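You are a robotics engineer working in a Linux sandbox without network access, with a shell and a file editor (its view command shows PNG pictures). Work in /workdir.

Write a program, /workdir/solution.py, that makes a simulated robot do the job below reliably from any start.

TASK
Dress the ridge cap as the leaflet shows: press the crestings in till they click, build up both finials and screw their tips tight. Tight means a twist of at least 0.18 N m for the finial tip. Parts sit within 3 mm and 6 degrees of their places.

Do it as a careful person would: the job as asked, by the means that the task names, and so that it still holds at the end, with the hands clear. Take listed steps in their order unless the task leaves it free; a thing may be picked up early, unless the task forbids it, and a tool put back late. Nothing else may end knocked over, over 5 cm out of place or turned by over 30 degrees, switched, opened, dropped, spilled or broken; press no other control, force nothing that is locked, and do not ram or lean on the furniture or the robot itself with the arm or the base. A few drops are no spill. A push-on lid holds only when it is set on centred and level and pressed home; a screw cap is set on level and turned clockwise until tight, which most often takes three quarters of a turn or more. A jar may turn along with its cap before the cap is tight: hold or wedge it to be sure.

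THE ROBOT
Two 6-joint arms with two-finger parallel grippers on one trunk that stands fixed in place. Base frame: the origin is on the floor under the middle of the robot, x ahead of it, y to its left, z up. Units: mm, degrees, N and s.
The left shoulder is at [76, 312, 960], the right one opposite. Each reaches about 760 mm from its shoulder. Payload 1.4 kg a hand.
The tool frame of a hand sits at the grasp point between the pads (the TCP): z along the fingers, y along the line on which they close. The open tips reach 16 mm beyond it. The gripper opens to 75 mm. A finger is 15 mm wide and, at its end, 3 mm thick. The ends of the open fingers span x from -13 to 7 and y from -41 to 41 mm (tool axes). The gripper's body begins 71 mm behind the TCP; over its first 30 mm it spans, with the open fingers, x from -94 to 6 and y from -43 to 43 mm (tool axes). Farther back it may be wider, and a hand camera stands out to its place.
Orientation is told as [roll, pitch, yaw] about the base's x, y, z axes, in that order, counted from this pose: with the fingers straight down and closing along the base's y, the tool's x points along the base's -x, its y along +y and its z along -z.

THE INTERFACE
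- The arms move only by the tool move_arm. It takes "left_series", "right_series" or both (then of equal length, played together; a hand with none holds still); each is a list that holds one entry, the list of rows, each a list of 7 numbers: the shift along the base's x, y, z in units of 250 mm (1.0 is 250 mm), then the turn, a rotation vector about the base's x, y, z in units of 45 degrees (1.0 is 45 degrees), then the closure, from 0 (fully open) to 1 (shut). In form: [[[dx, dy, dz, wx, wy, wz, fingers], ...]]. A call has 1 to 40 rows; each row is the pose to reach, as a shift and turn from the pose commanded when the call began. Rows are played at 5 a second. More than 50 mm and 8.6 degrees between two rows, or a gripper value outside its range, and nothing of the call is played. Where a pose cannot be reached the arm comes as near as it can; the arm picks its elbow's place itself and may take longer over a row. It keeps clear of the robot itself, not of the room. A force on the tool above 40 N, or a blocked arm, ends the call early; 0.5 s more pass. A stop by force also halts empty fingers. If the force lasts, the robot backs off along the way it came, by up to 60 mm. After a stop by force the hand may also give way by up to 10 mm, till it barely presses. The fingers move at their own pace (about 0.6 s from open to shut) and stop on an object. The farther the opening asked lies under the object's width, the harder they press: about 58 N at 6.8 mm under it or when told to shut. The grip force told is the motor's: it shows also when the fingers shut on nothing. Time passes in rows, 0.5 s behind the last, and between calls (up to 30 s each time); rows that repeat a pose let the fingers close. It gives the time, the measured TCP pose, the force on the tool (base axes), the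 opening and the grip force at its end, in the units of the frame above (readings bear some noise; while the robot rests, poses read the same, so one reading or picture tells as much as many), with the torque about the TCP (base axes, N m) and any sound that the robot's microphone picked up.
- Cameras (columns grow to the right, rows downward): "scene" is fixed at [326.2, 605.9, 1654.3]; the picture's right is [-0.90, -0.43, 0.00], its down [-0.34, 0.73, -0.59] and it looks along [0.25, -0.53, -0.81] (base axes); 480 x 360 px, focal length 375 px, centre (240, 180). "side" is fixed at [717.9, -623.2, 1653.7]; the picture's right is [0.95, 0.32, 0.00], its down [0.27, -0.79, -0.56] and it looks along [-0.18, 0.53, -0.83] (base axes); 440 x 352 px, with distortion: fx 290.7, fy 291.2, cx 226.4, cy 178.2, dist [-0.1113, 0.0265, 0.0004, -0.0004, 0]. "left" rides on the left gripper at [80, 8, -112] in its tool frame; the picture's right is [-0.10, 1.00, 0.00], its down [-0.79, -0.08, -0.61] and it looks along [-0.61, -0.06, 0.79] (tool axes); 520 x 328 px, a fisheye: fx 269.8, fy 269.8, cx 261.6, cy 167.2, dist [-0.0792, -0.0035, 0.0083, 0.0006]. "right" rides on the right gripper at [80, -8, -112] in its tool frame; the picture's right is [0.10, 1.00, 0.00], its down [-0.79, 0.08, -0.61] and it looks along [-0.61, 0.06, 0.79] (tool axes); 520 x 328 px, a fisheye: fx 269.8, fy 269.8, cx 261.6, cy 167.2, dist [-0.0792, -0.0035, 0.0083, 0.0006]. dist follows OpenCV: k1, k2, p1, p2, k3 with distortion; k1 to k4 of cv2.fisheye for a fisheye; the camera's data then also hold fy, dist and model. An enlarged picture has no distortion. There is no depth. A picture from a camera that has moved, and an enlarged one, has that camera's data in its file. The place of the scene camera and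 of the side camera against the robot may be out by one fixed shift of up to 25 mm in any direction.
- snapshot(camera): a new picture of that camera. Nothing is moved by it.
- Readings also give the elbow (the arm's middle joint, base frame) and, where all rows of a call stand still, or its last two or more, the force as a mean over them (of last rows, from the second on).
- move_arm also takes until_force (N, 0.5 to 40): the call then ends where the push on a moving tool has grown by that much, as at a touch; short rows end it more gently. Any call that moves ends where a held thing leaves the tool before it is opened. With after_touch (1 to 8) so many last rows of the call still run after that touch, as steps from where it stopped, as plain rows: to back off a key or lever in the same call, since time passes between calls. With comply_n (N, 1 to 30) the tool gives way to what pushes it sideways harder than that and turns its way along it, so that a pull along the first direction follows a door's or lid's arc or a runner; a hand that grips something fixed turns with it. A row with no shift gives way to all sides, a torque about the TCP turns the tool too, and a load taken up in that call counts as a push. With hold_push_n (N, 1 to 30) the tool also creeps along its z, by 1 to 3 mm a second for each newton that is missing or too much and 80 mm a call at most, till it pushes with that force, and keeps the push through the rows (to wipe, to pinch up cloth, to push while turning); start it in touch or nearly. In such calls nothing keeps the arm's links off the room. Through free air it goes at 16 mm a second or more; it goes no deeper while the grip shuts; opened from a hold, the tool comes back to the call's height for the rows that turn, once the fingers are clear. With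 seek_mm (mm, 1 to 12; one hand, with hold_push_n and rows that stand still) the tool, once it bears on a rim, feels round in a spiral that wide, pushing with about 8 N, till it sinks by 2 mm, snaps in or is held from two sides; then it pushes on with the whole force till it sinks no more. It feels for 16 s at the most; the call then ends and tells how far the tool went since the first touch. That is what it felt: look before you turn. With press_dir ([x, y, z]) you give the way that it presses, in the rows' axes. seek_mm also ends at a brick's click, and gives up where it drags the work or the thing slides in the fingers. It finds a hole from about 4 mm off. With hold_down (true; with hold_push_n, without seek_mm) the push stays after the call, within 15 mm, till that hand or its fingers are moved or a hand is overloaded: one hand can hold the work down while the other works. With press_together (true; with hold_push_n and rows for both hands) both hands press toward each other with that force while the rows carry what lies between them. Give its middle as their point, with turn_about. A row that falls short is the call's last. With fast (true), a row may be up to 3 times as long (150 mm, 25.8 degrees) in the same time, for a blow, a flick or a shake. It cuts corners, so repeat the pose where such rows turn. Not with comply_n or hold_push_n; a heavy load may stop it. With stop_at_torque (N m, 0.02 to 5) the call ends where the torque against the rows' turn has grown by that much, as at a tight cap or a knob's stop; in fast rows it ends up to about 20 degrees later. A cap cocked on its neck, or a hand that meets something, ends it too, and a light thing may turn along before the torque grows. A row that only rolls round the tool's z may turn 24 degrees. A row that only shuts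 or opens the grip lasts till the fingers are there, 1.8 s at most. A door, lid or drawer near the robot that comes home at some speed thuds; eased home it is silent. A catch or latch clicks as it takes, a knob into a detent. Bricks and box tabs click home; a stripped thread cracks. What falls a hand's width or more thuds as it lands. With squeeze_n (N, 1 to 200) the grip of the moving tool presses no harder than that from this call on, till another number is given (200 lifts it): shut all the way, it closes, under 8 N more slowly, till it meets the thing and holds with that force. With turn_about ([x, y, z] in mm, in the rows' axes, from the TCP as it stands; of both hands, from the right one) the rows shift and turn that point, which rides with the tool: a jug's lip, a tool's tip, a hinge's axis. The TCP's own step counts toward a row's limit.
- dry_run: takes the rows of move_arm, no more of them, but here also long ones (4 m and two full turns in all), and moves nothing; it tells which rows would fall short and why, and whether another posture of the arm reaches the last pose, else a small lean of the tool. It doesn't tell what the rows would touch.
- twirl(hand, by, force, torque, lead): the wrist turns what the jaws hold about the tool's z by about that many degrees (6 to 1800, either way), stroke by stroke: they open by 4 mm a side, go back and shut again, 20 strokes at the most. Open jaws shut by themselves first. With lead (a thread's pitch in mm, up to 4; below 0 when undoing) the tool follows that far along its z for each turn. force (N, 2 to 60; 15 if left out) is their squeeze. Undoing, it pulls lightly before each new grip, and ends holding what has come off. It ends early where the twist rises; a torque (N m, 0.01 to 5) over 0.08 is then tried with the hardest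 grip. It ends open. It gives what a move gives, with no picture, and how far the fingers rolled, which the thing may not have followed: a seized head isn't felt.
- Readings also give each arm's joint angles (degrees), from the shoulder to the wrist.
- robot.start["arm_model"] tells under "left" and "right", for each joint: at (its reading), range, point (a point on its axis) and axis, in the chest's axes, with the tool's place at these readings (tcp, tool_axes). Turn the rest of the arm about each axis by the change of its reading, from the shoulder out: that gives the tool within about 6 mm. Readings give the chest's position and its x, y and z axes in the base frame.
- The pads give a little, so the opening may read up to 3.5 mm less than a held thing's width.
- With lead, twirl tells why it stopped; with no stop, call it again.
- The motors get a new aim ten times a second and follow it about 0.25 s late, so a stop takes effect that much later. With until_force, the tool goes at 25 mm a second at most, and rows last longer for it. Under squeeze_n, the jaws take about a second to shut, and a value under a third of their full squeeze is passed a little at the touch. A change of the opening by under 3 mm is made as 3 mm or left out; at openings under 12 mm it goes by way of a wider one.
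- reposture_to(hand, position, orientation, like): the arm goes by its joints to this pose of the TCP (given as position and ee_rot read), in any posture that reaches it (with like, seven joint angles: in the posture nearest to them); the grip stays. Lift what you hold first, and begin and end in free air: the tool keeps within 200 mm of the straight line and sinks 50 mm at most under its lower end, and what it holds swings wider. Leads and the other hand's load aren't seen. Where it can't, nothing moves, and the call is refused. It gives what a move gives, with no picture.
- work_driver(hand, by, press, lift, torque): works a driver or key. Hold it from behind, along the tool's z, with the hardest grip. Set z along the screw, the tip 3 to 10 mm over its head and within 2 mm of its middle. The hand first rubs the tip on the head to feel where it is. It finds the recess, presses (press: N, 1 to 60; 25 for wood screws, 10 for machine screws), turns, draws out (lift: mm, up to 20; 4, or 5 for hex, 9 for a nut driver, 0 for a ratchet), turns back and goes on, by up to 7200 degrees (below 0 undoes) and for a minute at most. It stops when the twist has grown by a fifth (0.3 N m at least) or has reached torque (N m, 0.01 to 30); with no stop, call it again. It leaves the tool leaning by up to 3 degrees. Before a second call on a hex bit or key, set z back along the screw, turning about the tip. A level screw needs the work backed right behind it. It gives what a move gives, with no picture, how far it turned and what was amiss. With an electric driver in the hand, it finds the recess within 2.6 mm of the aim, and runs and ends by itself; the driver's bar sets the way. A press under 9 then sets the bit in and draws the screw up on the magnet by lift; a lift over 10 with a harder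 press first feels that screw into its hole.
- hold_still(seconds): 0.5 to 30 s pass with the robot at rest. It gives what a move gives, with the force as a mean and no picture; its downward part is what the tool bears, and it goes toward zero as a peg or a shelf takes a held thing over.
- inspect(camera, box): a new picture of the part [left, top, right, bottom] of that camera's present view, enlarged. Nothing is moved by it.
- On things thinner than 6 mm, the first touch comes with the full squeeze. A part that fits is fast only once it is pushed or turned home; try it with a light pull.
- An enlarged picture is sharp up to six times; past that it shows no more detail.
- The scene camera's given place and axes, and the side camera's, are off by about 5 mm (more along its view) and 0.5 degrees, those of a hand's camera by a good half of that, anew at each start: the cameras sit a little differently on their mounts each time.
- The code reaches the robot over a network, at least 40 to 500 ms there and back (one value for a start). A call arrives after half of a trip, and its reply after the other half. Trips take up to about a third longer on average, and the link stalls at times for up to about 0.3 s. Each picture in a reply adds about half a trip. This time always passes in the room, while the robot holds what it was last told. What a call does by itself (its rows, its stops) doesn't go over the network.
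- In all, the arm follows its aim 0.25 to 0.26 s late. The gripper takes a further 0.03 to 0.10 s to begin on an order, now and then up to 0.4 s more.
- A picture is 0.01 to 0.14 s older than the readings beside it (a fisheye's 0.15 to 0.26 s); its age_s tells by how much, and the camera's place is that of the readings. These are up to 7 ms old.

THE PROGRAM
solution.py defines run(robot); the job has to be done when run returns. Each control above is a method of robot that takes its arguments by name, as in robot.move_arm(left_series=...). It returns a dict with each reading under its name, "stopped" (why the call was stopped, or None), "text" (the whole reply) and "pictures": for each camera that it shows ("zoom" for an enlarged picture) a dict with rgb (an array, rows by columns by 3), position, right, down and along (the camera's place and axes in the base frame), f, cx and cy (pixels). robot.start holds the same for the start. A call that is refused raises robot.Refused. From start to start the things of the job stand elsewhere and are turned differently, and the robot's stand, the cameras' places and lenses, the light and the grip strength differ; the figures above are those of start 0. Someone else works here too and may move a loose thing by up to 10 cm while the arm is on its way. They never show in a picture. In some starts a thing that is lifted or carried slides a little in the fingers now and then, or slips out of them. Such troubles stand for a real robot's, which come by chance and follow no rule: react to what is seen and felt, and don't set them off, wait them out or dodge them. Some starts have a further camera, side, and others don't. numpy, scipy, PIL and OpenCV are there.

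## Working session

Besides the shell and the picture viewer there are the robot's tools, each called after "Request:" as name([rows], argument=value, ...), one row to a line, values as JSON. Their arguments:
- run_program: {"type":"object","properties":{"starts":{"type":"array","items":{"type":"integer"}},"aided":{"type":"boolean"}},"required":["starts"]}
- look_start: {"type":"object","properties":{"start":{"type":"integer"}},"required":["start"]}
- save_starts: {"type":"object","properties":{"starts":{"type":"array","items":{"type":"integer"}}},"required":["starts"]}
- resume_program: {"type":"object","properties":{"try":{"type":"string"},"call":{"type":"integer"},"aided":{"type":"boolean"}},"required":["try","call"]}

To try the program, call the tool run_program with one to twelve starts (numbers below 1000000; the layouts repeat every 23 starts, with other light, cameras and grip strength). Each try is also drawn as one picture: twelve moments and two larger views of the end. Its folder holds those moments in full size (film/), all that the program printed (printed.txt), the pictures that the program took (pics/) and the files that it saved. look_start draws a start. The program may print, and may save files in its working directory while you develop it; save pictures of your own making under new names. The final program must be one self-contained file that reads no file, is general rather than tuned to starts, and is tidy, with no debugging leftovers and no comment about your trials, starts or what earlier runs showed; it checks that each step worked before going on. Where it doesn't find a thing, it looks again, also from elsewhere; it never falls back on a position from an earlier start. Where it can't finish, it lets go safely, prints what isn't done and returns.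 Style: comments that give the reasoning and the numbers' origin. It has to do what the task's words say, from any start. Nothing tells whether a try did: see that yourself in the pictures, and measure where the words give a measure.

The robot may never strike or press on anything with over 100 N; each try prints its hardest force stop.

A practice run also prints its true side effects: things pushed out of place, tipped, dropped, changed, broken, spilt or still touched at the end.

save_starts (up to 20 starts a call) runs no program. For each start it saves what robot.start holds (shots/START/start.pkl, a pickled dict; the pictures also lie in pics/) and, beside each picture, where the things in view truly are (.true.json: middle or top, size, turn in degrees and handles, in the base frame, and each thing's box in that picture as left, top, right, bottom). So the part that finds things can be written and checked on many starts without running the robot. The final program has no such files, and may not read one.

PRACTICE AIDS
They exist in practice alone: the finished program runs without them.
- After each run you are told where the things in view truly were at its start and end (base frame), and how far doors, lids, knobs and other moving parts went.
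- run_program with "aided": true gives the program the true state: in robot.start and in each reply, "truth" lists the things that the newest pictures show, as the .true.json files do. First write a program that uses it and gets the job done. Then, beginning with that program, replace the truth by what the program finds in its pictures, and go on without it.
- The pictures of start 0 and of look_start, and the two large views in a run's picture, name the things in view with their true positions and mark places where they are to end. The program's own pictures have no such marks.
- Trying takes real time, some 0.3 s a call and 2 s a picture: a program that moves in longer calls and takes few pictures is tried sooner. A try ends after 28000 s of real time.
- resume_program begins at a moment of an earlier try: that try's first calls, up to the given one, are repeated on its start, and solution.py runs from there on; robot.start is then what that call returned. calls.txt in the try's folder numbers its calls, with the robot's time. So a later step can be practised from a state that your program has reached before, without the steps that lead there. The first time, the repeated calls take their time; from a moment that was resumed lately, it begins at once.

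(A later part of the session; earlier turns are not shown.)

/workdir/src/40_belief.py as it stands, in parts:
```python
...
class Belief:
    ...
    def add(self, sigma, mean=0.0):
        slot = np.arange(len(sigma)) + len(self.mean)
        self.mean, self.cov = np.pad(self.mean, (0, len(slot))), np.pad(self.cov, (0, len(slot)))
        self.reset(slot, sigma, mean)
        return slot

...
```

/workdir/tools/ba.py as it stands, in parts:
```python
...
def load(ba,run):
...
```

```bash
cd /workdir && cat src/65_room.py src/70_survey.py src/75_plans.py
```

```text
# ---------------------------------------------------------------- room to move

def planes_around(points):
    return np.unique(ConvexHull(points).equations.round(4), axis=0)


def gap_to(planes, points):
    """How near the points come to a convex solid; below zero they reach into it."""
    return (points @ planes[:, :3].T + planes[:, 3]).max(1).min(initial=1000)


CLOUDS = {kind: shape.cloud() for kind, shape in SHAPES.items()}
# A cresting's share of its rack, and the cleats that hold the ridge.
RACK = Shape([block((-40, 40, -18, 18, -RACK_TOP), (-40, 40, -18, 18, -1))]).cloud()
CLEATS = Shape([block((-80, 80, -75, 75, 0), (-80, 80, -75, 75, 8)),
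                block((-252, 252, -32, 32, 0), (-252, 252, -32, 32, 6))]).cloud(8)

# The gripper's body as the robot's description gives it, the wider part behind it, and the stalk
# of the camera. The camera itself is taken for a ball; on the table it stops 16 mm up.
BODY = [np.array(list(product(*spans))) for spans in (
    ((-94, 6), (-43, 43), (-101, -71)), ((-94, 6), (-62, 62), (-240, -101)), ((0, 70), (-16, 16), (-122, -102)))]
BODY_PLANES = [planes_around(corners) for corners in BODY]
CAMERA_RADIUS = 17.0
FINGER_PLANES = [planes_around(FINGERS[1].corners[4 * a:4 * b]) for a, b in ((0, 3), (2, 4), (3, 7))]


def bounds_of(shape):
    """The planes of an upright twelve-sided prism round a shape."""
    normals = np.array([turn((0, 0, a))[0] for a in range(0, 360, 30)] + [UP, -UP])
    return np.c_[normals, -(shape.corners @ normals.T).max(0)]


BOUNDS = {kind: bounds_of(shape) for kind, shape in SHAPES.items()}


def gaps(arm, T, width, cloud):
    """How near the fingers, and the rest of the hand, come to a cloud of points.

    The table counts for the rest of the hand only, since the fingertips are set to it on purpose.
    """
    camera = arm.told_mount[:3, 3]
    points = apply(inverse(T), cloud[np.square(cloud - T[:3, 3]).sum(1) < 260 ** 2])
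    folded = points[np.square(points).sum(1) < 130 ** 2]
    folded[:, 1] = np.abs(folded[:, 1]) - width / 2
    to_camera = min(np.linalg.norm(points - camera, axis=1).min(initial=1000), apply(T, camera)[2] - TABLE)
    return (min(gap_to(planes, folded) for planes in FINGER_PLANES),
            min(to_camera - CAMERA_RADIUS, *(gap_to(planes, points) for planes in BODY_PLANES)))


def drawn_in(arm, T):
    """The pose, moved toward the shoulder as far as it takes to keep the elbow bent."""
    inward = unit((arm.points[0] - T[:3, 3]) * (1, 1, 0))
    for shift in range(0, 200, 10):
        q, miss = arm.joints_for(pose(shift * inward) @ T)
        if miss < 1 and q[2] > 28:
            return pose(shift * inward) @ T
    return T


def route(arm, goal, cloud):
    """Poses to the goal: up, across at the least height that is clear, and down."""
    start = arm.tool()
    for height in np.arange(min(start[2, 3], goal[2, 3]), 1080, 15):
        A, B = (T if T[2, 3] >= height else drawn_in(arm, raised(T, height - T[2, 3])) for T in (start, goal))
        n = 2 + int(max(np.linalg.norm(B[:3, 3] - A[:3, 3]), 3 * np.linalg.norm(turn_of(B @ inverse(A)))) / 15)
        if all(clear_by(arm, between(A, B, share), cloud) > 18 for share in np.linspace(0, 1, n)[1:-1]):
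            break
    return [A, B, goal]


def clear_by(arm, T, cloud):
    """The least gap round the hand and what it holds."""
    lowest = apply(T, FINGERS[1].corners)[:, 2].min()
    least = min(gaps(arm, T, arm.width if arm.held else OPEN, cloud))
    if arm.held:
        load = T @ arm.held.at()
        lowest = min(lowest, apply(load, arm.held.shape.corners)[:, 2].min())
        least = min(least, gap_to(BOUNDS[arm.held.kind], apply(inverse(load), cloud)))
    return min(least, lowest - TABLE)

# ---------------------------------------------------------------- finding the things

# Places of the tool (x, y to the arm's side, z, lean, bearing to the arm's side) from which its
# camera overlooks its half of the table. All are well above the rods and the leaflet.
LOOKOUTS = [(470, 150, 1010, 22, 0), (385, 160, 1000, 15, 0), (385, 400, 1000, 15, 0),
            (530, 400, 1000, 27, 0), (500, 300, 1010, 25, -25), (480, 500, 1000, 25, 30)]
PARKED = (330, 480, 1020, 30, 25)
SURE = 0.55          # this share of an outline on edges proves a thing; wrong shapes reach 0.4


def beside(arm, x, y, z, lean, bearing):
    return pose((x, arm.side * y, z), hand_axes(lean, arm.side * bearing))


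class Trouble(Exception):
    """A step can't be done as things stand."""


class Bench:
    """The arms, and the things on the table as far as they have been found."""

    def __init__(self, robot):
        self.belief = Belief()
        self.arms = [Arm(robot, name, self.belief) for name in ("left", "right")]
        self.ridge = Thing(self.belief)
        self.spare = [Thing(self.belief) for _ in range(2 * len(HEIGHT) + 1)]
        self.things, self.racks = [], []

    def cloud(self, *left_out):
        """Points on all that the hands have to keep clear of."""
        return np.vstack([apply(self.ridge.at(), CLEATS)]
                         + [apply(self.ridge.at() @ T, RACK) for T in self.racks]
                         + [apply(thing.at(), CLOUDS[thing.kind]) for thing in self.things
                            if not thing.holder and thing not in left_out])

    def travel(self, arm, goal, width=None):
        arm.go(*route(arm, goal, self.cloud()), width=width)

    def look(self, arm, *spots):
        """Fits the arm and the known things to a wide picture, and then to enlarged ones of the
        spots (a point of the room, and how many mm round it)."""
        look = Look(arm, self.things)
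        for thing in self.things:
            if not thing.fitted_to:
                self.belief.loosen(thing.slot, thing.doubts(0.25, 0.05, 0.03, 0.1))
        # Nothing is taken for settled, or an early misfit would never be shaken off.
        self.belief.loosen(arm.offset, [0.05, 0.05, 0.05, 0.1, 0.1, 0.1])
        self.belief.loosen(arm.base, 0.3)
        targets = [thing for thing in self.things if thing.holder is None]
        look.accept([look.wide], targets, look.search(look.wide, targets)[0])
        for thing in targets:
            if thing.loose and look.seen[thing] > 25 and look.quality[thing] < 0.45:
                self.seek_nearby(look, thing)
        if arm.held:
            self.belief.loosen(arm.held.slot, arm.held.doubts(0.5, 0.5, 1, 0.5))
            look.accept([look.wide], [arm.held], look.search(look.wide, [arm.held], boldness=2)[0])
            targets.append(arm.held)
        if spots:
            look.accept([look.enlarge(*spot) for spot in spots], targets, self.belief.mean)
        return look

    def seek_nearby(self, look, thing):
        """Follows a part that has been nudged, as crestings are with their rack."""
        before = self.belief.mean.copy(), self.belief.cov.copy(), thing.guess
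        quality, seen = look.quality, look.seen
        thing.put(upright(thing.at()), 10, 0.5, 0.2, 6)
        look.accept([look.wide], [thing], look.search(look.wide, [thing])[0])
        if look.quality[thing] > max(SURE, quality[thing] + 0.2):
            quality[thing] = look.quality[thing]
        else:
            self.belief.mean, self.belief.cov, thing.guess = before
        look.quality, look.seen = quality, seen

    def calibrate(self, arm):
        """Finds from the open fingers how the camera sits on the hand."""
        look = Look(arm, [])
        mean = look.search(look.wide, [1, -1])[0]
        look.accept([look.wide], [1, -1], mean)
        for side in (1, -1):
            look.enlarge(apply(arm.tool(), (0, side * arm.width / 2, -5)), 35)
        look.accept(look.views, [1, -1], self.belief.mean)
        return min(look.quality.values()) > 0.5

    def find_ridge(self, arm):
        """Looks for a white bar of the ridge's size, and proves it by the ridge's outline."""
        look = Look(arm, self.things)
        white, _, free = look.masks()
        cell = 5
        grid = np.stack(np.meshgrid(np.arange(400, 950, cell), np.arange(-500, 500, cell), TABLE + 30), -1)[:, :, 0]
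        at = look.wide.pixels(apply(inverse(look.camera()), grid)).astype(np.float32)
        plan = cv2.remap(((white - 0.4) * free).astype(np.float32), at[..., 0], at[..., 1], cv2.INTER_LINEAR)
        around = np.stack(np.meshgrid(*[np.arange(-40, 41) * cell] * 2, 0), -1)[:, :, 0]
        guesses = []
        for yaw in range(0, 180, 6):
            beyond = (np.abs(apply(standing(0, 0, 0, -yaw), around)[..., :2]) - (152, 48)).max(-1)
            inside, outside = beyond < 0, (beyond > 10) & (beyond < 35)
            match = cv2.filter2D(plan, -1, inside / inside.sum() - outside / outside.sum(),
                                 borderType=cv2.BORDER_CONSTANT)
            guesses.append((match.max(), *grid.reshape(-1, 3)[match.argmax(), :2], yaw))
        ridge, results = self.ridge, []
        ridge.kind = "ridge"
        look.things = [ridge]
        for _, x, y, yaw in sorted(guesses)[-4:]:
            ridge.put(standing(x, y, TABLE, yaw), 20, 0.1, 0.05, 5)
            mean = look.refine([look.wide], [ridge], look.search(look.wide, [ridge], 20000)[0],
                               (10, 8, 6, 4, 3, 2))[0]
            results.append((look.quality[ridge], len(results), ridge.guess, mean))
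        quality, _, guess, mean = max(results)
        if quality > 0.45:
            ridge.put(guess, 20, 0.1, 0.05, 5)
            look.accept([look.wide], [ridge], mean, (3, 2))
            self.things.append(ridge)
        return quality > 0.45

    def identify(self, look, pixel):
        """Tries every part's shape on an enlarged picture of a spot, and keeps one that fits."""
        view = look.enlarge(look.on_level(pixel, 25), 65)
        thing, trials = self.spare[-1], []
        look.things = self.things + [thing]

        def suppose(kind, yaw):
            thing.kind = kind
            foot = RACK_TOP if kind in CRESTINGS else 0
            R = turn((0, 0, yaw))
            x, y, _ = look.on_level(pixel, foot + 0.4 * HEIGHT[kind]) - R @ thing.shape.middle
            thing.put(pose((x, y, TABLE + foot), R), 9, 1, 0.2, 10)

        for kind in HEIGHT:
            for yaw in range(0, 360 if kind == "hood" else 180 if kind in CRESTINGS else 1, 30):
                suppose(kind, yaw)
                trials.append((look.search(view, [thing], 800, finest=4)[1], kind, yaw))
        results = []
        for _, kind, yaw in sorted(trials)[-4:]:
            suppose(kind, yaw)
            mean = look.refine([view], [thing], look.search(view, [thing], finest=2)[0], (8, 6, 4, 3, 2))[0]
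            results.append((look.quality[thing] * (look.seen[thing] > 40), kind, yaw, len(results), mean))
        quality, kind, yaw, _, mean = max(results)
        look.things = self.things
        if quality < SURE:
            return None
        suppose(kind, yaw)
        self.things.append(self.spare.pop())
        look.accept([view], [thing], mean, (3, 2))
        # There are two of each kind, so a third, or one on the same spot, was known before.
        twins = [other for other in self.things if other.kind == kind and other is not thing]
        apart = {other: np.linalg.norm(other.at()[:3, 3] - thing.at()[:3, 3])
                 for other in twins if other.loose}
        if apart and (len(twins) > 1 or min(apart.values()) < 25):
            self.forget(min(apart, key=apart.get))
        elif len(twins) > 1:
            self.forget(thing)
        return thing

    def forget(self, thing):
        self.things.remove(thing)
        self.spare.append(thing)

    def discover(self, look):
        """Identifies the white and the dark spots of the wide picture that nothing explains."""
        white, dark, free = look.masks()
        spots = ((white | dark) & free).astype(np.uint8)
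        eye = look.camera()[:3, 3]
        # The leaflet is one large patch once its print is bridged.
        count, labels, stats, middles = cv2.connectedComponentsWithStats(
            cv2.morphologyEx(spots, cv2.MORPH_CLOSE, np.ones((3, 3))))
        scale = np.linalg.norm(look.on_level(middles[1:], 25) - eye, axis=1) / look.wide.focal[0]
        area = np.r_[0, stats[1:, cv2.CC_STAT_AREA] * scale ** 2]
        spots &= ((area > 200) & (area < 12000))[labels]
        for _ in range(16):
            depth = cv2.distanceTransform(spots, cv2.DIST_L2, 3)
            if depth.max() < 2.5:
                break
            pixel = np.array(np.unravel_index(depth.argmax(), depth.shape)[::-1], float)
            scale = np.linalg.norm(look.on_level(pixel, 25) - eye) / look.wide.focal[0]
            patch = np.argwhere(spots & (labels == labels.flat[depth.argmax()]))[:, ::-1]
            for _ in range(3):
                near = patch[np.linalg.norm(patch - pixel, axis=1) * scale < 45]
                pixel = near.mean(0)
            if len(near) * scale ** 2 > 200 and scale < 2.2 and self.identify(look, pixel):
                spots &= look.masks()[2]
                near = near[np.linalg.norm(near - pixel, axis=1) * scale < 10]
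            spots[near[:, 1], near[:, 0]] = 0

    def missing(self):
        return [kind for kind in HEIGHT if sum(thing.kind == kind for thing in self.things) < 2]

    def survey(self):
        for arm in self.arms:
            arm.sync()
            for k, lookout in enumerate(LOOKOUTS):
                if k >= 4:
                    break
                arm.go(beside(arm, *lookout), step=40, width=OPEN)
                if k == 0:
                    self.calibrate(arm)
                if self.ridge not in self.things and not self.find_ridge(arm):
                    continue
                self.discover(self.look(arm))
            arm.go(beside(arm, *PARKED), step=40)
        self.racks = [inverse(self.ridge.at()) @ thing.at() for thing in self.things if thing.kind in CRESTINGS]

# ---------------------------------------------------------------- choosing how to hold a part

PAD = np.array([1.0, 0.0, 9.0])      # the middle of the fingertips' pads, in the tool's frame

# How high on the part the pads' middle is set, how wide the part is there, and by how much the
# fingers open beyond that. The fingertips' corners lie about 9 mm below the pads' middle, and so
# just clear the table, the hood's slope, the lily's curls and the clover's lower leaves.
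Grip = namedtuple("Grip", "height width spare")
GRIPS = dict(lily=Grip(59.5, 21.8, 12), clover=Grip(55, 22, 10), ring=Grip(26, 37, 12),
             hood=Grip(52, 33.6, 16), washer=Grip(10, 34.2, 16), pedestal=Grip(37, 27.4, 16),
             globe=Grip(23, 48.2, 14), collar=Grip(10.5, 34.2, 16), tip=Grip(12.5, 28.2, 16))
LETTING_GO = 5.0     # mm by which the fingers open to let a part go

Plan = namedtuple("Plan", "cost arm part take put")


def place_of(kind, end):
    """Where the leaflet puts a part on the ridge, toward one end (1 or -1)."""
    if kind in CRESTINGS:
        return standing(end * (CRESTINGS.index(kind) + 0.5) * SLOT_PITCH, 0, RIDGE_TOP)
    below = FINIAL[:FINIAL.index(kind)]
    return standing(end * ROD_X, 0, PLATE_TOP + sum(HEIGHT[other] for other in below), 90 - 90 * end)


def entry_of(kind):
    """How high a part is over its place when its lower end comes to the slot or the rod."""
    return TENON if kind in CRESTINGS else ROD_TOP - place_of(kind, 1)[2, 3]


def holding(kind, lean, bearing):
    """The tool's pose in the frame of the part that it holds."""
    R = hand_axes(lean, bearing)
    return pose(GRIPS[kind].height * UP - R @ PAD, R)


def shortfall(value, least, ample):
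    """0 for an ample value, rising to 1 at the least that will do, and endless below that."""
    return np.inf if value < least else (max(ample - value, 0) / (ample - least)) ** 2


def strain(arm, T):
    """How awkward a pose is. With the elbow bent by under 50 degrees the arm trembles as it moves."""
    if arm.beyond_reach(T):
        return np.inf
    q, miss = arm.joints_for(T, arm.zero)
    if miss > 0.5:
        return np.inf
    return (shortfall(arm.room_in_joints(np.r_[q[:2], 90, q[3:]]), 3, 15) + 2 * shortfall(q[2], 10, 62)
            + 0.05 * ((q[4] - 90) / 30) ** 2)


def stance_cost(arm, tool, width, rise, cloud):
    """How awkward and cramped it is for the hand to stand there, that far open, and to rise."""
    cost = strain(arm, tool) + strain(arm, raised(tool, rise))
    if cost < np.inf:
        fingers, body = gaps(arm, tool, width, cloud)
        cost += shortfall(fingers, 0, 8) + 2 * shortfall(body, 3, 18)
    return cost


def outward(arm, T):
    """The bearing, in the frame of an upright part at T, that leads away from the shoulder."""
    return heading(T[:3, 3] - arm.points[0]) - heading(T[:3, 0])


def stances(arm, kind, T, lean, width, rise, cloud):
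    """The cost of each bearing, in the part's frame, from which the hand can hold the part at T
    and rise with it."""
    costs = {bearing: stance_cost(arm, T @ holding(kind, lean, bearing), width, rise, cloud)
             for bearing in ((-90, 90) if kind in CRESTINGS else range(0, 360, 10))
             if abs(wrap(bearing - outward(arm, T))) < 80}
    return {bearing: cost for bearing, cost in costs.items() if cost < np.inf}


def longest_stroke(arm, T, cloud):
    """The hand's poses, 8 degrees apart and in the frame of a tip at T, along the longest
    clockwise arc that it can make with ease."""
    def easy(hand):
        return stance_cost(arm, T @ hand, GRIPS["tip"].width + GRIPS["tip"].spare, 0, cloud) < 1.3

    def sweep(lean, angles):
        return list(takewhile(easy, (holding("tip", lean, outward(arm, T) + a) for a in angles)))

    return max((sweep(lean, range(4, 70, 8))[::-1] + sweep(lean, range(-4, -70, -8))
                for lean in (55, 60, 65, 70)), key=len)


def plans(arm, part, goal, rise, cloud):
    """Ways to take a part and bring it to its goal with the same lean of the hand.

    Only the hood has a front, so only it must be held from the same side at both ends.
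    """
    kind, grip = part.kind, GRIPS[part.kind]
    for lean in np.arange(30, 70, 2.5):
        takes = stances(arm, kind, upright(part.at()), lean, grip.width + grip.spare, 15, cloud)
        puts = takes and stances(arm, kind, goal, lean, grip.width + LETTING_GO, rise, cloud)
        for a, b in product(takes, puts):
            if a == b or kind != "hood":
                yield Plan(takes[a] + puts[b] + 0.01 * lean, arm, part,
                           holding(kind, lean, a), holding(kind, lean, b))
```

```bash
cd /workdir && cat src/80_skills.py tools/hooks.py tools/x1.py tools/ed.py tools/offline.py
```

```text
# ---------------------------------------------------------------- handling a part

STROKES = 45


class Fitter(Bench):
    """Takes the parts and fits them."""

    def choose(self, kind, end):
        """The best way to fill a place, by the arm and with the part on its side if that works."""
        goal = self.ridge.at() @ place_of(kind, end)
        side = np.sign(goal[1, 3] - self.ridge.at()[1, 3])
        parts = [thing for thing in self.things if thing.kind == kind and thing.loose]
        if not parts:
            raise Trouble(f"no {kind} is to be seen")
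        part = max(parts, key=lambda part: side * part.at()[1, 3])
        found = []
        for arm in sorted(self.arms, key=lambda arm: -side * arm.side):
            found += plans(arm, part, goal, entry_of(kind) + 6, self.cloud(part))
            if found and min(plan.cost for plan in found) < 1.5:
                break
        if not found:
            raise Trouble(f"the {kind} can't be reached")
        return min(found, key=lambda plan: plan.cost)

    def take(self, plan):
        arm, part, grip = plan.arm, plan.part, GRIPS[plan.part.kind]

        def stance(rise=0):
            return raised(upright(part.at()) @ plan.take, rise)

        # The fingertips stay 15 mm over the part till it has been seen to be still there.
        self.travel(arm, stance(HEIGHT[part.kind] - grip.height + 24), grip.width + grip.spare)
        self.belief.loosen(part.slot, part.doubts(2, 0.5, 0.3, 2))
        if self.look(arm, part.spot()).quality[part] < 0.35:
            self.forget(part)
            raise Trouble(f"the {part.kind} isn't where it was")
        arm.go(stance(6), step=8)
        for rise in (5, 0):
            self.look(arm, part.spot())
            arm.settle(stance(rise), PAD, (1.5, 1.5, 1.0, 1.5, 1.5, 1.5))
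        arm.grip(0)
        # A round or two-faced part counts as turned the way in which it will be set down.
        part.put(inverse(arm.tool()) @ part.at() @ plan.take @ inverse(plan.put), 1, 1, 1, 1, holder=arm)
        arm.held = part
        arm.go(raised(arm.tool(), 45), step=8, free=False, push=0.5 * UP)
        self.check_grip(arm)
        self.look(arm, part.spot(15))

    def check_grip(self, arm):
        if abs(arm.width - GRIPS[arm.held.kind].width) > 5:
            raise Trouble(f"the {arm.held.kind} isn't in the hand")

    def over(self, arm, place, height):
        """The hand's pose with its part at that height over a place on the ridge."""
        return raised(self.ridge.at() @ place, height) @ inverse(arm.held.at())

    def height(self, arm, place):
        return (arm.held.in_room() - self.ridge.at() @ place)[2, 3]

    def line_up(self, arm, place, height, tolerance, half=35):
        """Looks and corrects till a picture shows the part's lower end over its place."""
        part = arm.held
        lower_end = (0, 0, part.shape.corners[:, 2].min())
        for _ in range(8):
            self.look(arm, (apply(part.in_room(), lower_end), half))
            self.check_grip(arm)
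            goal, point = self.over(arm, place, height), apply(part.at(), lower_end)
            if np.abs(arm.off_by(goal, point, tolerance)[0]).max() < 1:
                return
            arm.settle(goal, point, 0.8 * np.array(tolerance), tries=4)

    def enter(self, arm, place):
        """Brings the tenon into its slot, or the bore onto its rod."""
        part, entry = arm.held, entry_of(arm.held.kind)
        self.travel(arm, self.over(arm, place, entry + 18))
        self.check_grip(arm)
        self.look(arm, part.spot(20))
        for _ in range(5):
            arm.go(self.over(arm, place, entry + 7), step=5)
            self.line_up(arm, place, entry + 6, (1.1, 1.1, 3.5, 1.5, 1.5, 1.5))
            arm.go(self.over(arm, place, entry - 10), step=3, free=False)
            # The arm is so soft that the least rubbing stops it, so it may need a light push.
            for force in (1.5, 3) if part.kind in CRESTINGS else (1, 2):
                if self.height(arm, place) > entry - 7:
                    arm.follow([arm.joints_for(self.over(arm, place, entry - 10))[0]], free=False, push=-force * UP)
            if self.height(arm, place) < entry - 6:
                return
        raise Trouble(f"the {part.kind} won't go in")

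    def press(self, arm, place):
        """Presses a cresting straight down, harder each time, till it clicks.

        The aims that make a straight push lie 10 mm ahead of the hand for each newton, so it takes
        long rows to build it up. A push along a plain line would go sideways and tip the ridge.
        """
        arm.follow(arm.line([self.over(arm, place, 2)], 3), free=False, push=-3 * UP)
        seated = arm.q
        for force in (22, 28, 34, 39, 39):
            aims = [seated + arm.yield_under(-f * UP, seated) for f in (6, 6, force, force, 0, 0)]
            arm.send(aims, [1] * len(aims), fast=True)
            if "snap" in arm.sounds or "click" in arm.sounds:
                return
        raise Trouble(f"the {arm.held.kind} doesn't click")

    def lower(self, arm, place):
        """Slides a part down its rod till it rests."""
        if arm.held.kind == "hood":
            # Its flat end passes the ridge's end with 1 mm to spare, so it has to be square to it.
            above = RIDGE_TOP - PLATE_TOP + 8
            arm.go(self.over(arm, place, above), step=8, free=False)
            self.line_up(arm, place, above, (2, 2, 5, 1, 1, 0.7), 70)
        arm.go(self.over(arm, place, 0), step=8, free=False)
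        if self.height(arm, place) > 2:
            arm.follow([arm.joints_for(self.over(arm, place, 0))[0]], free=False, push=-1.5 * UP)

    def let_go(self, arm, place):
        part, grip = arm.held, GRIPS[arm.held.kind]
        arm.rest()
        arm.grip(grip.width + (LETTING_GO if part.kind in CRESTINGS else grip.spare))
        arm.held = None
        if part.kind == "tip":
            part.put(raised(place, THREAD), 0.4, 2, 0.3, 0.5, fitted_to=self.ridge)
        else:
            part.put(place, 0.4, 0.5, 0.3, 0.5, fitted_to=self.ridge)

    def back_off(self, arm):
        T = arm.tool()
        arm.go(pose(-35 * T[:3, 2]) @ T, pose(-60 * T[:3, 2] + 10 * UP) @ T, step=8)

    def screw(self, arm, tip, place):
        """Turns a tip down its thread, stroke by stroke, till it is tight."""
        width = GRIPS["tip"].width + GRIPS["tip"].spare
        stroke = longest_stroke(arm, upright(tip.at()), self.cloud(tip))

        def poses(hands):
            return [upright(tip.at()) @ hand for hand in hands]

        def nearest():
            return int(np.argmin([np.linalg.norm(turn_of(T @ inverse(arm.tool()))) for T in poses(stroke)]))

        for count in range(STROKES):
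            arm.go(*poses(stroke[nearest()::-1]), step=50)
            if count % 3 == 0:
                self.belief.loosen(tip.slot, [0, 0, 1, 0, 0, 0])
                self.look(arm, (apply(tip.at(), (0, 0, 5)), 30))
            arm.settle(poses(stroke)[0], PAD, (2, 2, 1.5, 2, 2, 3), tries=3)
            arm.grip(0)
            if not arm.go(*poses(stroke[1:]), step=50, free=False, stop_at_torque=0.2):
                if self.tighten(arm, poses(stroke[nearest():])):
                    arm.rest()
                    arm.grip(width)
                    return
            tip.guess = raised(tip.guess, -PITCH * 8 * (len(stroke) - 1) / 360)
            arm.grip(width)

    def tighten(self, arm, arc):
        """Goes on along the arc in small steps, and tells whether the tip got tight."""
        firm = 0
        for A, B in zip(arc, arc[1:]):
            for share in (0.5, 1):
                arm.go(between(A, B, share), step=50, free=False)
                firm += arm.twist > 0.32
                if firm == 3 or arm.twist > 0.48:
                    return True
        return False

    def fit(self, kind, end):
        plan, place = self.choose(kind, end), place_of(kind, end)
        arm, part = plan.arm, plan.part
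        self.take(plan)
        self.enter(arm, place)
        if kind in CRESTINGS:
            self.press(arm, place)
        else:
            self.lower(arm, place)
        self.let_go(arm, place)
        if kind == "tip":
            self.screw(arm, part, place)
        self.back_off(arm)
        self.look(arm, part.spot(20))
        self.travel(arm, beside(arm, *PARKED))

    def recover(self):
        """Gives up a part that has been lost, and looks for it again."""
        for arm in self.arms:
            if arm.held:
                self.forget(arm.held)
                arm.held.holder = arm.held = None
                arm.grip(OPEN)
            arm.go(drawn_in(arm, raised(arm.tool(), max(1000 - arm.tool()[2, 3], 0))))
            for lookout in LOOKOUTS[:4]:
                if self.missing():
                    arm.go(beside(arm, *lookout), step=40, width=OPEN)
                    self.discover(self.look(arm))
            arm.go(beside(arm, *PARKED), step=40)

# ---- development hooks
import pickle, time, os, traceback, copy
np.set_printoptions(precision=2, suppress=True, linewidth=200)
DEV = dict(n=0, t0=time.time(), truth=[], looks=[], moves=[], t=0)
_lf = open('log.txt', 'w')
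def log(*a):
    print('[%d %.0fs]' % (DEV['n'], time.time() - DEV['t0']), *a, file=_lf, flush=True)
class Proxy:
    def __init__(s, r): s._r = r; s.start = r.start; s.Refused = r.Refused; DEV['truth0'] = r.start.get('truth')
    def __getattr__(s, name):
        f = getattr(s._r, name)
        def g(**k):
            r = f(**k); DEV['n'] += 1
            if r.get('truth'): DEV['truth'] = r['truth']
            for p in r.get('pictures', {}).values(): p['n'] = DEV['n']
            if name not in ('snapshot', 'inspect'):
                extra = {a: b for a, b in r.items() if not a.startswith(('left_', 'right_', 'chest', 'left joints', 'right joints')) and a not in ('t', 'text', 'stopped', 'pictures', 'truth', 'stops so far')}
                if extra: log('EXTRA', extra)
            return r
        return g
_vi = View.__init__
def _v(self, p): _vi(self, p); self.n = p.get('n', 0); self.pic = {k: v for k, v in p.items() if k != 'rgb'}
View.__init__ = _v
def nm(t): return t.kind if isinstance(t, Thing) else 'f%d' % t
def overlay(look, view, targets, tag=''):
    im = view.rgb[..., ::-1].copy(); k = 2 if view.fisheye is not None else 1
    im = cv2.resize(im, None, fx=k, fy=k, interpolation=cv2.INTER_CUBIC)
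    for v, t, o, _ in look.outlines([view], targets, look.belief.mean):
        off, st = view.edge_offsets(o.at, o.normals, o.sign, 3)
        for p, a, b in zip(o.at, off, st):
            cv2.circle(im, tuple(np.round(((p + .5) * k - .5) * 8).astype(int)), 8, (0, 200, 0) if abs(a) < 1.5 and b > 1 else (0, 0, 255), -1, cv2.LINE_AA, 3)
    cv2.imwrite('o%04d%s.jpg' % (view.n, tag), im)
_acc = Look.accept
def _a(self, views, targets, mean, *a, **k):
    arm = self.arm
    rec = dict(arm=arm.name, q=arm.q, way=arm.way, width=arm.width, mean0=self.belief.mean.copy(), mean1=mean.copy(), views=[(v.n, v.pic) for v in views],
               things=[(t.kind, t.slot, t.guess if not t.fitted_to else t.fitted_to.at() @ t.guess, t.holder and t.holder.name, t in targets) for t in self.things], told_mount=arm.told_mount, sig0=np.sqrt(np.diag(self.belief.cov)))
    before = arm.tool(); r = _acc(self, views, targets, mean, *a, **k); after = arm.tool()
    rec.update(mean=self.belief.mean.copy(), tool=after, quality={nm(t): self.quality[t] for t in targets}); DEV['looks'].append(rec)
    log('  fit', arm.name[0], [v.n for v in views], 'd', after[:3, 3] - before[:3, 3], turn_of(after @ inverse(before)),
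        ' '.join('%s:%.2f/%d' % (nm(t), self.quality[t], self.seen[t]) for t in targets if self.seen[t]))
    for v in views: overlay(self, v, targets)
    return r
Look.accept = _a
def truth_of(t, truth=None):
    T = t.at() if t.holder is None else t.holder.tool() @ t.at(); best = None
    for d in truth or DEV['truth']:
        if t.kind in d['name']:
            lo, hi = t.shape.corners.min(0), t.shape.corners.max(0)
            if t.kind in CRESTINGS: lo[2] = -TENON
            e = apply(T, (lo + hi) / 2) - d['centre']
            if best is None or np.linalg.norm(e) < np.linalg.norm(best[0]): best = e, d
    return best
def report(b, truth=None):
    for t in b.things:
        T = t.at(); r = truth_of(t, truth)
        log('   ', t.kind, T[:3, 3], 'yaw %.1f' % heading(T[:3, 0]), '' if r is None or np.linalg.norm(r[0]) > 60 else ('err', r[0], r[1]['yaw']))
    for a in b.arms:
        m = b.belief.mean; log(a.name, 'off', m[a.offset], 'sag', m[a.sag], 'play', m[a.play], 'base', m[a.base], 'mount', m[a.mount], 'lead', a.lead, a.droop)
def dump(b=None):
    pickle.dump(DEV['looks'], open('looks.pkl', 'wb'))
def save(b, tag):
    rs = [a.robot for a in b.arms]; rp = [a.reply for a in b.arms]
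    for a in b.arms: a.robot = None; a.reply = {k: v for k, v in a.reply.items() if k != 'pictures'}
    d = dict(belief=(b.belief.mean, b.belief.cov), racks=b.racks, n=DEV['n'],
             arms=[{k: v for k, v in vars(a).items() if k not in ('belief', 'robot', 'held')} for a in b.arms],
             things=[(t.slot[0], {k: v for k, v in vars(t).items() if k not in ('belief', 'holder', 'fitted_to')}, t.holder and t.holder.name or (t.fitted_to and 'ridge')) for t in b.things])
    pickle.dump(d, open('ck_%s.pkl' % tag, 'wb')); log('CHECKPOINT', tag, DEV['n'])
    for a, r, p in zip(b.arms, rs, rp): a.robot, a.reply = r, p
def restore(robot, d, start):
    keep = robot.start; robot.start = start; b = Fitter(robot); robot.start = keep
    b.belief.mean, b.belief.cov = d['belief']; b.racks = d['racks']; DEV['n'] = d['n']
    for a, v in zip(b.arms, d['arms']): vars(a).update(v)
    pool = {t.slot[0]: t for t in [b.ridge] + b.spare}
    for s, v, h in d['things']:
        t = pool.pop(s); vars(t).update(v); b.things.append(t)
        if h == 'ridge': t.fitted_to = b.ridge
        for a in b.arms:
            if a.name == h: t.holder, a.held = a, t
    b.spare = list(pool.values())
    return b
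def resume(robot, run, tag):
    d = pickle.load(open('/workdir/runs/%s/ck_%s.pkl' % (run, tag), 'rb'))
    st = pickle.load(open('/workdir/runs/%s/start.pkl' % run, 'rb')); pickle.dump(st, open('start.pkl', 'wb')); return restore(Proxy(robot), d, st)
def begin(robot):
    pickle.dump(dict(robot.start), open('start.pkl', 'wb')); return Bench(Proxy(robot))
def begin(robot):
    pickle.dump(dict(robot.start), open('start.pkl', 'wb')); return Fitter(Proxy(robot))
_set = Arm.settle
def _s(self, goal, point, tol, *a, **k):
    n = DEV['n']; m0 = self.off_by(goal, point, np.ones(6))[0]; r = _set(self, goal, point, tol, *a, **k)
    log('  settle', m0, '->', self.off_by(goal, point, np.ones(6))[0], 'tries', DEV['n'] - n, 'J3 %.0f' % self.q[2]); return r
Arm.settle = _s
def state(a, goal=None, tag=''):
    T = a.tool(); s = ''
    if a.held and goal is not None:
        E = inverse(goal) @ T @ a.held.at(); s = 'part %s %s' % (E[:3, 3], turn_of(E))
    log(tag, 'tool', T[:3, 3], s, 'F', a.reply[a.name + '_contact_force'], 'w', a.width, a.squeeze, 'lag', a.aim - a.q)
def trace(cls, name, after=None, before=None):
    f = getattr(cls, name)
    def g(self, *a, **k):
        if before: before(self, *a, **k)
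        r = f(self, *a, **k)
        if after: after(self, r, *a, **k)
        return r
    setattr(cls, name, g)
def tru(t):
    r = truth_of(t)
    return '' if r is None or np.linalg.norm(r[0]) > 40 else 'TRUE %s yaw %s tilt %s z %s err %s' % (r[1]['centre'], r[1]['yaw'], r[1].get('tilt'), r[1].get('foot_top_z'), r[0])
def pstate(b, arm, place, tag):
    E = inverse(b.ridge.at() @ place) @ arm.held.in_room()
    log(tag, arm.held.kind, 'off', E[:3, 3], turn_of(E), 'F', arm.reply[arm.name + '_contact_force'], 'w', arm.width, 'J3 %.0f' % arm.q[2], tru(arm.held))
trace(Fitter, 'choose', lambda b, p, kind, end: log('PLAN', kind, end, p.arm.name, '%.2f' % p.cost, 'lean %.1f' % angle_between(p.take[:3, 2], -UP), p.part.at()[:3, 3], 'bearings %.0f %.0f' % (heading((p.part.at() @ p.take)[:3, 2]), heading((b.ridge.at() @ place_of(kind, end) @ p.put)[:3, 2]))))
trace(Fitter, 'take', lambda b, r, p: log('TAKEN w', p.arm.width, 'in-hand off', (p.put @ p.part.at())[:3, 3], turn_of(p.put @ p.part.at()), tru(p.part)))
trace(Fitter, 'line_up', lambda b, r, arm, place, *a, **k: pstate(b, arm, place, 'LINED'))
for _n in ('enter', 'press', 'lower'): trace(Fitter, _n, lambda b, r, arm, place, _n=_n: pstate(b, arm, place, _n.upper()))
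def _fitted(b, r, kind, end):
    t = [t for t in b.things if t.kind == kind and t.fitted_to and np.sign(t.guess[0, 3]) == end][0]
    log('FITTED', kind, end, b.belief.mean[t.slot], tru(t)); save(b, '%s%d' % (kind, end))
trace(Fitter, 'fit', _fitted)

_snd = Arm.send
def _sn(self, aims, closures, **o):
    q0, a0 = self.q.copy(), self.aim.copy(); r = _snd(self, aims, closures, **o)
    import sys; f = sys._getframe(1); L = f.f_locals
    DEV['moves'].append(dict(n=DEV['n'], arm=self.name, by=f.f_code.co_name, q0=q0, a0=a0, aims=np.array(aims), q=self.q.copy(), done=r, held=self.held and self.held.kind, free=L.get('free'), path=np.array(L['path']) if 'path' in L else None,
        tq=self.weight_torques(self.q), unit=self.yield_under(UP, self.q), F=self.reply[self.name + '_contact_force'], M=self.reply[self.name + '_ft_torque'], t=self.reply['t'], w=self.width))
    return r
Arm.send = _sn
def dump(b=None):
    pickle.dump(DEV['looks'], open('looks.pkl', 'wb')); pickle.dump(DEV['moves'], open('moves.pkl', 'wb'))
# ---- truth watch
SEEN = {}
def watch(truth):
    for d in truth:
        c = np.array(d['centre']); L = SEEN.setdefault(d['name'], [])
        if not L or (len(L) < 2 and min(np.linalg.norm(c - e) for e in L) > 250): L.append(c); continue
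        k = int(np.argmin([np.linalg.norm(c - e) for e in L])); held = [a.held.kind for a in DEV['b'].arms if a.held] if DEV.get('b') else []
        if np.linalg.norm(c - L[k]) > 4:
            if not any(h in d['name'] for h in held): log('MOVED', d['name'], L[k], '->', c, 'yaw', d['yaw'], 'tilt', d.get('tilt'))
            L[k] = c
_pg = Proxy.__getattr__
def _g(s, name):
    f = _pg(s, name)
    def g(**k):
        r = f(**k)
        if r.get('truth'): watch(r['truth'])
        return r
    return g
Proxy.__getattr__ = _g
_bi = Bench.__init__
def _b(self, robot): _bi(self, robot); DEV['b'] = self; watch(robot.start.get('truth') or [])
Bench.__init__ = _b
_lk = Bench.look
def _l(self, arm, *spots):
    H = arm.held and arm.held.at(); r = _lk(self, arm, *spots)
    if arm.held:
        E = inverse(H) @ arm.held.at()
        if np.linalg.norm(E[:3, 3]) > 1.5 or np.linalg.norm(turn_of(E)) > 2.5 or r.quality[arm.held] < .35: log('INHAND', arm.held.kind, E[:3, 3], turn_of(E), 'q %.2f' % r.quality[arm.held], 'w', arm.width, tru(arm.held))
    return r
Bench.look = _l
trace(Fitter, 'tighten', lambda b, r, arm, arc: log('TIGHTEN', r, arm.twist, len(arc)))
trace(Fitter, 'screw', lambda b, r, arm, tip, place: log('SCREWED h %.1f' % (inverse(b.ridge.at() @ place) @ tip.at())[2, 3], tru(tip)))
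def fitted(b, kind, end): return any(t.kind == kind and t.fitted_to and np.sign(t.guess[0, 3]) == end for t in b.things)
def go_on(b, kinds=CRESTINGS + FINIAL):
    for kind in kinds:
        for end in (1, -1):
            for attempt in range(3):
                if fitted(b, kind, end): break
                try: b.fit(kind, end)
                except Trouble as e:
                    log('TROUBLE', e); save(b, 'trouble%d' % DEV['n'])
                    b.recover(); report(b)
STROKES = 3
def run(robot):
  try:
    b = begin(robot); b.survey(); log('missing', b.missing()); save(b, 'survey'); go_on(b)
  except Exception: log(traceback.format_exc())
  finally: dump()
def sub(f,a,b,n=1):
    f=f if f.startswith('/') else '/workdir/'+f
    s=open(f).read(); assert a in s,(f,a); open(f,'w').write(s.replace(a,b,n))
def cut(f,a,b,new):
    f=f if f.startswith('/') else '/workdir/'+f
    s=open(f).read(); i=s.index(a); j=s.index(b,i) if b else len(s); open(f,'w').write(s[:i]+new+s[j:])
import sys, os; sys.path.insert(0,'/workdir/tools'); os.environ['OMP_NUM_THREADS']='1'
import core, pickle, json
exec(core.source())
from mont import mont
np.set_printoptions(precision=2,suppress=True,linewidth=200)
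class Fake:
    def __init__(s,n=0): s.start=pickle.load(open(f'/workdir/shots/{n}/start.pkl','rb'))
```

View /workdir/start0/pics/000_scene.png

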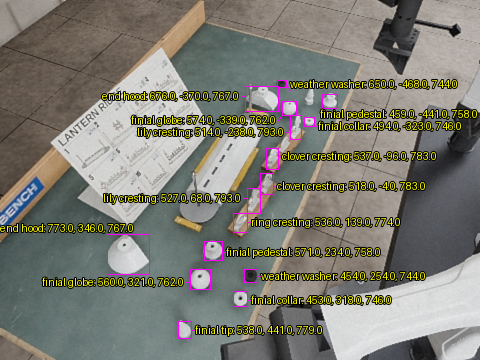

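```bash
cd /workdir && W=170 ./E 034_start1 "TROUBLE|FITTED|Error|SCREW|thud|EXTRA|PLAN" 70; ls runs | tail -5; ls shots
```

```text
== runs/034_start1
[61 64s] PLAN lily 1 right 0.90 lean 57.5 [537.27 75.54 759.63] bearings -9 -0
[108 111s] EXTRA {'heard': 'snap'}
[115 121s] FITTED lily 1 [ 0.04 -0.07 0.22 0.01 0.03 -0.03] [670, -25, 825] yaw -90 tilt 0 z [778, 873] err [-10.65 -5.78 -2.51]
[115 121s] PLAN lily -1 right 0.59 lean 52.5 [ 546.4 -235.79 759.61] bearings 19 -0
[150 158s] EXTRA {'heard': 'snap'}
[157 165s] FITTED lily -1 [-0.04 -0.13 0.57 0.04 -0. 0.01] [670, -75, 825] yaw -90 tilt 0 z [778, 873] err [-11. -5.87 -2.21]
[157 165s] PLAN clover 1 left 0.76 lean 57.5 [524.4 2.75 759.57] bearings -9 -0
[189 196s] EXTRA {'heard': 'snap'}
[193 202s] EXTRA {'stopped in row 6 (left hand)': 'the arm was blocked; the commanded pose is now the measured one'}
[194 204s] EXTRA {'stopped in row 7 (left hand)': 'the arm was blocked; the commanded pose is now the measured one'}
[195 206s] EXTRA {'stopped in row 7 (left hand)': 'the arm was blocked; the commanded pose is now the measured one'}
[195 206s] TROUBLE the clover doesn't click
[211 222s] PLAN clover 1 left 1.42 lean 67.5 [ 501. -101.68 760.59] bearings 20 -0
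[215 228s] TROUBLE the clover isn't where it was
[229 243s] PLAN clover 1 left 1.36 lean 67.5 [497.44 -98.49 760.4 ] bearings 20 -0
[247 258s] EXTRA {'left hand out of reach, approached as far as the arm can': 'row 1 (row 1: the arm is stretched; short by 5 mm and 1 degrees)'}
[363 384s] EXTRA {'stopped in row 2 (left hand)': 'the held thing left the tool; the commanded pose is now the measured one'}
[368 387s] TROUBLE the clover isn't in the hand
[409 430s] TROUBLE the clover can't be reached
[450 473s] TROUBLE the clover can't be reached
[462 486s] TROUBLE the clover can't be reached
[466 489s] PLAN ring 1 left 0.59 lean 52.5 [546.9 144.16 759.4 ] bearings -9 -0
[504 539s] EXTRA {'heard': 'snap'}
[511 548s] FITTED ring 1 [ 0.04 -0.01 0.29 0.02 0.06 0.07] [669, 75, 806] yaw -89 tilt 0 z [778, 834] err [-10.49 -7.96 -2.39]
[511 548s] PLAN ring -1 right 0.55 lean 52.5 [ 515.98 -159.31 759.71] bearings 20 -0
[591 627s] EXTRA {'heard': 'snap'}
[598 636s] FITTED ring -1 [-0.13 -0.11 0.34 0.01 -0.08 -0.06] 
[598 640s] PLAN hood 1 left 0.94 lean 60 [724.78 294.31 739.05] bearings -4 10
[697 760s] FITTED hood 1 [ 0.19 -0.02 0.09 -0.09 0. -0.18] [669, 142, 775] yaw 89 tilt 0 z [748, 802] err [-10.64 -4.37 -1.21]
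[697 765s] PLAN hood -1 right 0.94 lean 60 [ 665.67 -422.21 739.93] bearings 15 -10
[760 832s] FITTED hood -1 [ 0.29 0.09 0.26 0.01 -0.01 0.17] [671, -243, 775] yaw -89 tilt 0 z [748, 802] err [-13.91 -5.39 -1.04]
[760 837s] PLAN washer 1 left 1.88 lean 50 [440.25 259.62 740.43] bearings -10 -0
[764 843s] TROUBLE the washer isn't where it was
[778 864s] PLAN washer 1 left 1.95 lean 50 [415.75 183.82 739.93] bearings -20 -0
[819 918s] FITTED washer 1 [-0.01 -0.12 0.27 0.15 -0.13 0. ] [670, 128, 806] yaw 111 tilt 0 z [802, 810] err [-10.11 -6.5 -0.92]
[819 921s] PLAN washer -1 right 2.01 lean 50 [ 537.68 -432.06 739.86] bearings 20 -0
[823 927s] TROUBLE the washer isn't where it was
[849 962s] PLAN washer -1 right 1.98 lean 47.5 [ 536.32 -433.16 739.7 ] bearings 20 20
[908 1047s] FITTED washer -1 [ 0.29 0.24 0.14 -0.15 -0.05 0. ] [671, -229, 806] yaw -94 tilt 0 z [802, 810] err [-11.74 -4.95 -1.12]
[908 1051s] PLAN pedestal 1 left 0.54 lean 52.5 [562.66 272.87 740.36] bearings 0 -20
[951 1124s] FITTED pedestal 1 [-0.27 0.08 -0.12 -0.06 -0.04 -0. ] [668, 127, 828] yaw 79 tilt 0 z [810, 846] err [-8.93 -5. -1.16]
[951 1127s] PLAN pedestal -1 right 0.49 lean 47.5 [ 465.13 -454.31 740.92] bearings -20 10
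[1005 1210s] FITTED pedestal -1 [ 0.47 0.25 0.13 -0.06 0.1 0. ] [672, -229, 828] yaw -90 tilt 0 z [810, 846] err [-12.53 -4.68 -1.23]
[1005 1213s] PLAN globe 1 left 0.53 lean 52.5 [571.08 374.12 740.47] bearings 10 -20
[1025 1237s] TROUBLE the globe isn't in the hand
[1037 1258s] PLAN globe 1 left 0.54 lean 50 [571.89 374.53 739.73] bearings 10 -20
[1056 1281s] TROUBLE the globe isn't in the hand
[1069 1301s] PLAN globe 1 left 0.55 lean 50 [570.64 374.98 739.59] bearings 10 -20
[1085 1320s] TROUBLE the globe isn't in the hand
[1098 1339s] PLAN globe -1 right 0.50 lean 47.5 [ 546.13 -330.96 740.38] bearings -10 10
[1141 1394s] FITTED globe -1 [ 0.04 0.03 0. -0.01 0. -0. ] [670, -229, 868] yaw -63 tilt 0 z [846, 890] err [-9.92 -3.79 -1.11]
[1141 1397s] PLAN collar 1 left 0.60 lean 47.5 [490.16 334.79 740.63] bearings -0 -20
[1186 1468s] FITTED collar 1 [ 0.02 -0.01 -0.02 0.04 -0.02 -0. ] 
[1186 1471s] PLAN collar -1 right 0.58 lean 47.5 [ 423.55 -310.79 741.24] bearings 0 10
[1242 1543s] FITTED collar -1 [ 0.28 0.18 0.29 -0.05 0.04 0. ] [671, -229, 896] yaw -82 tilt 0 z [890, 902] err [-11.16 -4.51 -1.05]
[1242 1546s] PLAN tip 1 left 1.10 lean 47.5 [602.31 445.68 740.34] bearings 40 -10
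[1310 1725s] SCREWED h 4.8 [671, 128, 948] yaw -47 tilt 0 z [908, 987] err [-11.48 -5.91 -2.66]
[1315 1734s] FITTED tip 1 [-0.04 0.08 -1.12 0.19 -0.04 -0. ] [671, 128, 948] yaw -47 tilt 0 z [908, 987] err [-10.41 -5.69 -2.66]
[1315 1737s] PLAN tip -1 right 0.72 lean 45 [ 462.75 -385.56 741.08] bearings -10 -0
[1383 1959s] SCREWED h 6.2 
[1384 1961s] EXTRA {'right hand out of reach, approached as far as the arm can': "row 10 (row 10: the arm can't take that pose from this posture; short by 8 mm and 0 degr
[1388 1968s] FITTED tip -1 [ 0.19 0.43 0.58 -0.1 0.1 0. ] 
033_start5
033_start7
033_start8
034_start1
034_start2
0
1
10
11
2
3
4
5
6
7
8
9
```

```bash
cd /workdir && cat tools/mont.py tools/recs.py tools/core.py; ls runs/*/ck_survey.pkl; python3 - <<'E'
import json,glob,numpy as np
for n in range(12):
    out=set()
    for f in glob.glob(f'shots/{n}/pics/*.true.json'):
        d=json.load(open(f)); L=d if isinstance(d,list) else d.get('things',d)
        for t in L:
            if 'hood' in t['name']: out.add((tuple(t['centre']),t['yaw']))
    print(n,sorted(out))
E
python3 - <<'E'
import cv2,numpy as np
ims=[cv2.resize(cv2.imread(f'/workdir/shots/{n}/pics/000_scene.png'),(360,270)) for n in range(12)]
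cv2.imwrite('/workdir/v/all12.png',np.vstack([np.hstack(ims[i:i+4]) for i in (0,4,8)]))
E
```

```text
import sys, cv2, numpy as np
def mont(files, out, cols=2, scale=1.0, label=True):
    ims=[]
    for f in files:
        im=cv2.imread(f) if isinstance(f,str) else f
        if scale!=1: im=cv2.resize(im,None,fx=scale,fy=scale,interpolation=cv2.INTER_CUBIC if scale>1 else cv2.INTER_AREA)
        if label and isinstance(f,str):
            im=im.copy(); cv2.putText(im,'/'.join(f.split('/')[-3:]).replace('pics/','').replace('.png',''),(3,12),0,0.4,(0,255,255),1)
        ims.append(im)
    h=max(i.shape[0] for i in ims); w=max(i.shape[1] for i in ims)
    rows=(len(ims)+cols-1)//cols
    o=np.zeros((rows*h,cols*w,3),np.uint8)
    for k,i in enumerate(ims):
        o[k//cols*h:k//cols*h+i.shape[0],k%cols*w:k%cols*w+i.shape[1]]=i
    cv2.imwrite(out,o)
if __name__=='__main__':
    mont(sys.argv[4:],sys.argv[1],int(sys.argv[2]),float(sys.argv[3]))
exec(open('/workdir/tools/offline.py').read())
import glob
def pics_of(run):
    """call number -> picture file"""
    calls=[l.split() for l in open(run+'/calls.txt')]; ns=[int(c[0]) for c in calls if c[-1] in('snapshot','inspect')]
    fs=[f for f in sorted(glob.glob(run+'/pics/*.png'),key=lambda f:int(os.path.basename(f).split('_')[0])) if not os.path.basename(f).startswith('000_')]
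    return dict(zip(ns[-len(fs):],fs))
def bench_of(run):
    f=Fake(); f.start=pickle.load(open(run+'/start.pkl','rb')); return Bench(f)
def rec_scene(b,r):
    """camera pose and things (kind, pose in camera frame) of a recorded fit"""
    a=b.arms[r['arm']!='left']; m=r['mean']; hand=inverse(r['told_mount']@nudge(m[a.mount])); room=hand@inverse(r['tool'])
    return [(k,(hand if h else room)@g@nudge(m[s]),h) for k,s,g,h,t in r['things'] if h in(None,r['arm'])]
def view_of(P,n,p): return View(dict(p,rgb=cv2.imread(P[n])[...,::-1].copy()))
def rectify(v,T,y,x0,x1,z0,z1,s=10):
    X,Z=np.meshgrid(np.arange(x0,x1,1/s),np.arange(z1,z0,-1/s)); Y=y(X,Z) if callable(y) else np.full_like(X,y)
    at=v.pixels(apply(T,np.stack([X,Y,Z],-1))).astype(np.float32); im=cv2.remap(v.rgb[...,::-1],at[...,0],at[...,1],cv2.INTER_CUBIC).copy()
    for x in range(x0,x1,5):
        for z in range(z0,z1,5): cv2.circle(im,((x-x0)*s,(z1-z)*s),1,(0,0,255) if x%10==0 and z%10==0 else (255,0,0),-1)
    for x in range(x0,x1,10): cv2.putText(im,str(x),((x-x0)*s,12),0,.4,(0,0,255))
    for z in range(z0,z1,10): cv2.putText(im,str(z),(0,(z1-z)*s),0,.4,(0,0,255))
    return im
"""loads the src files into one namespace"""
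import glob, os
def source(upto='99'):
    return ''.join(open(f).read() for f in sorted(glob.glob('/workdir/src/*.py')) if os.path.basename(f)[:2]<=upto)
runs/016_start0/ck_survey.pkl
runs/017_start0/ck_survey.pkl
runs/018_start0/ck_survey.pkl
runs/034_start1/ck_survey.pkl
runs/034_start2/ck_survey.pkl
0 [((676.0, -370.0, 767.0), -94.0), ((773.0, 346.0, 767.0), 68.0)]
1 [((685.0, -429.0, 767.0), -64.0), ((737.0, 316.0, 767.0), 76.0)]
2 [((749.0, -373.0, 767.0), -84.0), ((765.0, 297.0, 767.0), 54.0)]
3 [((737.0, 342.0, 767.0), 80.0), ((741.0, -367.0, 767.0), -87.0)]
4 [((792.0, 262.0, 767.0), 76.0), ((811.0, -459.0, 767.0), -58.0)]
5 [((683.0, 263.0, 767.0), 93.0), ((695.0, -418.0, 767.0), -95.0)]
6 [((745.0, -371.0, 767.0), -98.0), ((773.0, 342.0, 767.0), 60.0)]
7 [((681.0, -483.0, 767.0), -98.0), ((758.0, 357.0, 767.0), 107.0)]
8 [((753.0, -444.0, 767.0), -86.0), ((779.0, 318.0, 767.0), 105.0)]
9 [((718.0, 359.0, 767.0), 87.0), ((799.0, -425.0, 767.0), -110.0)]
10 [((676.0, -413.0, 767.0), -119.0), ((691.0, 341.0, 767.0), 102.0)]
11 [((696.0, -440.0, 767.0), -104.0), ((764.0, 357.0, 767.0), 88.0)]
```

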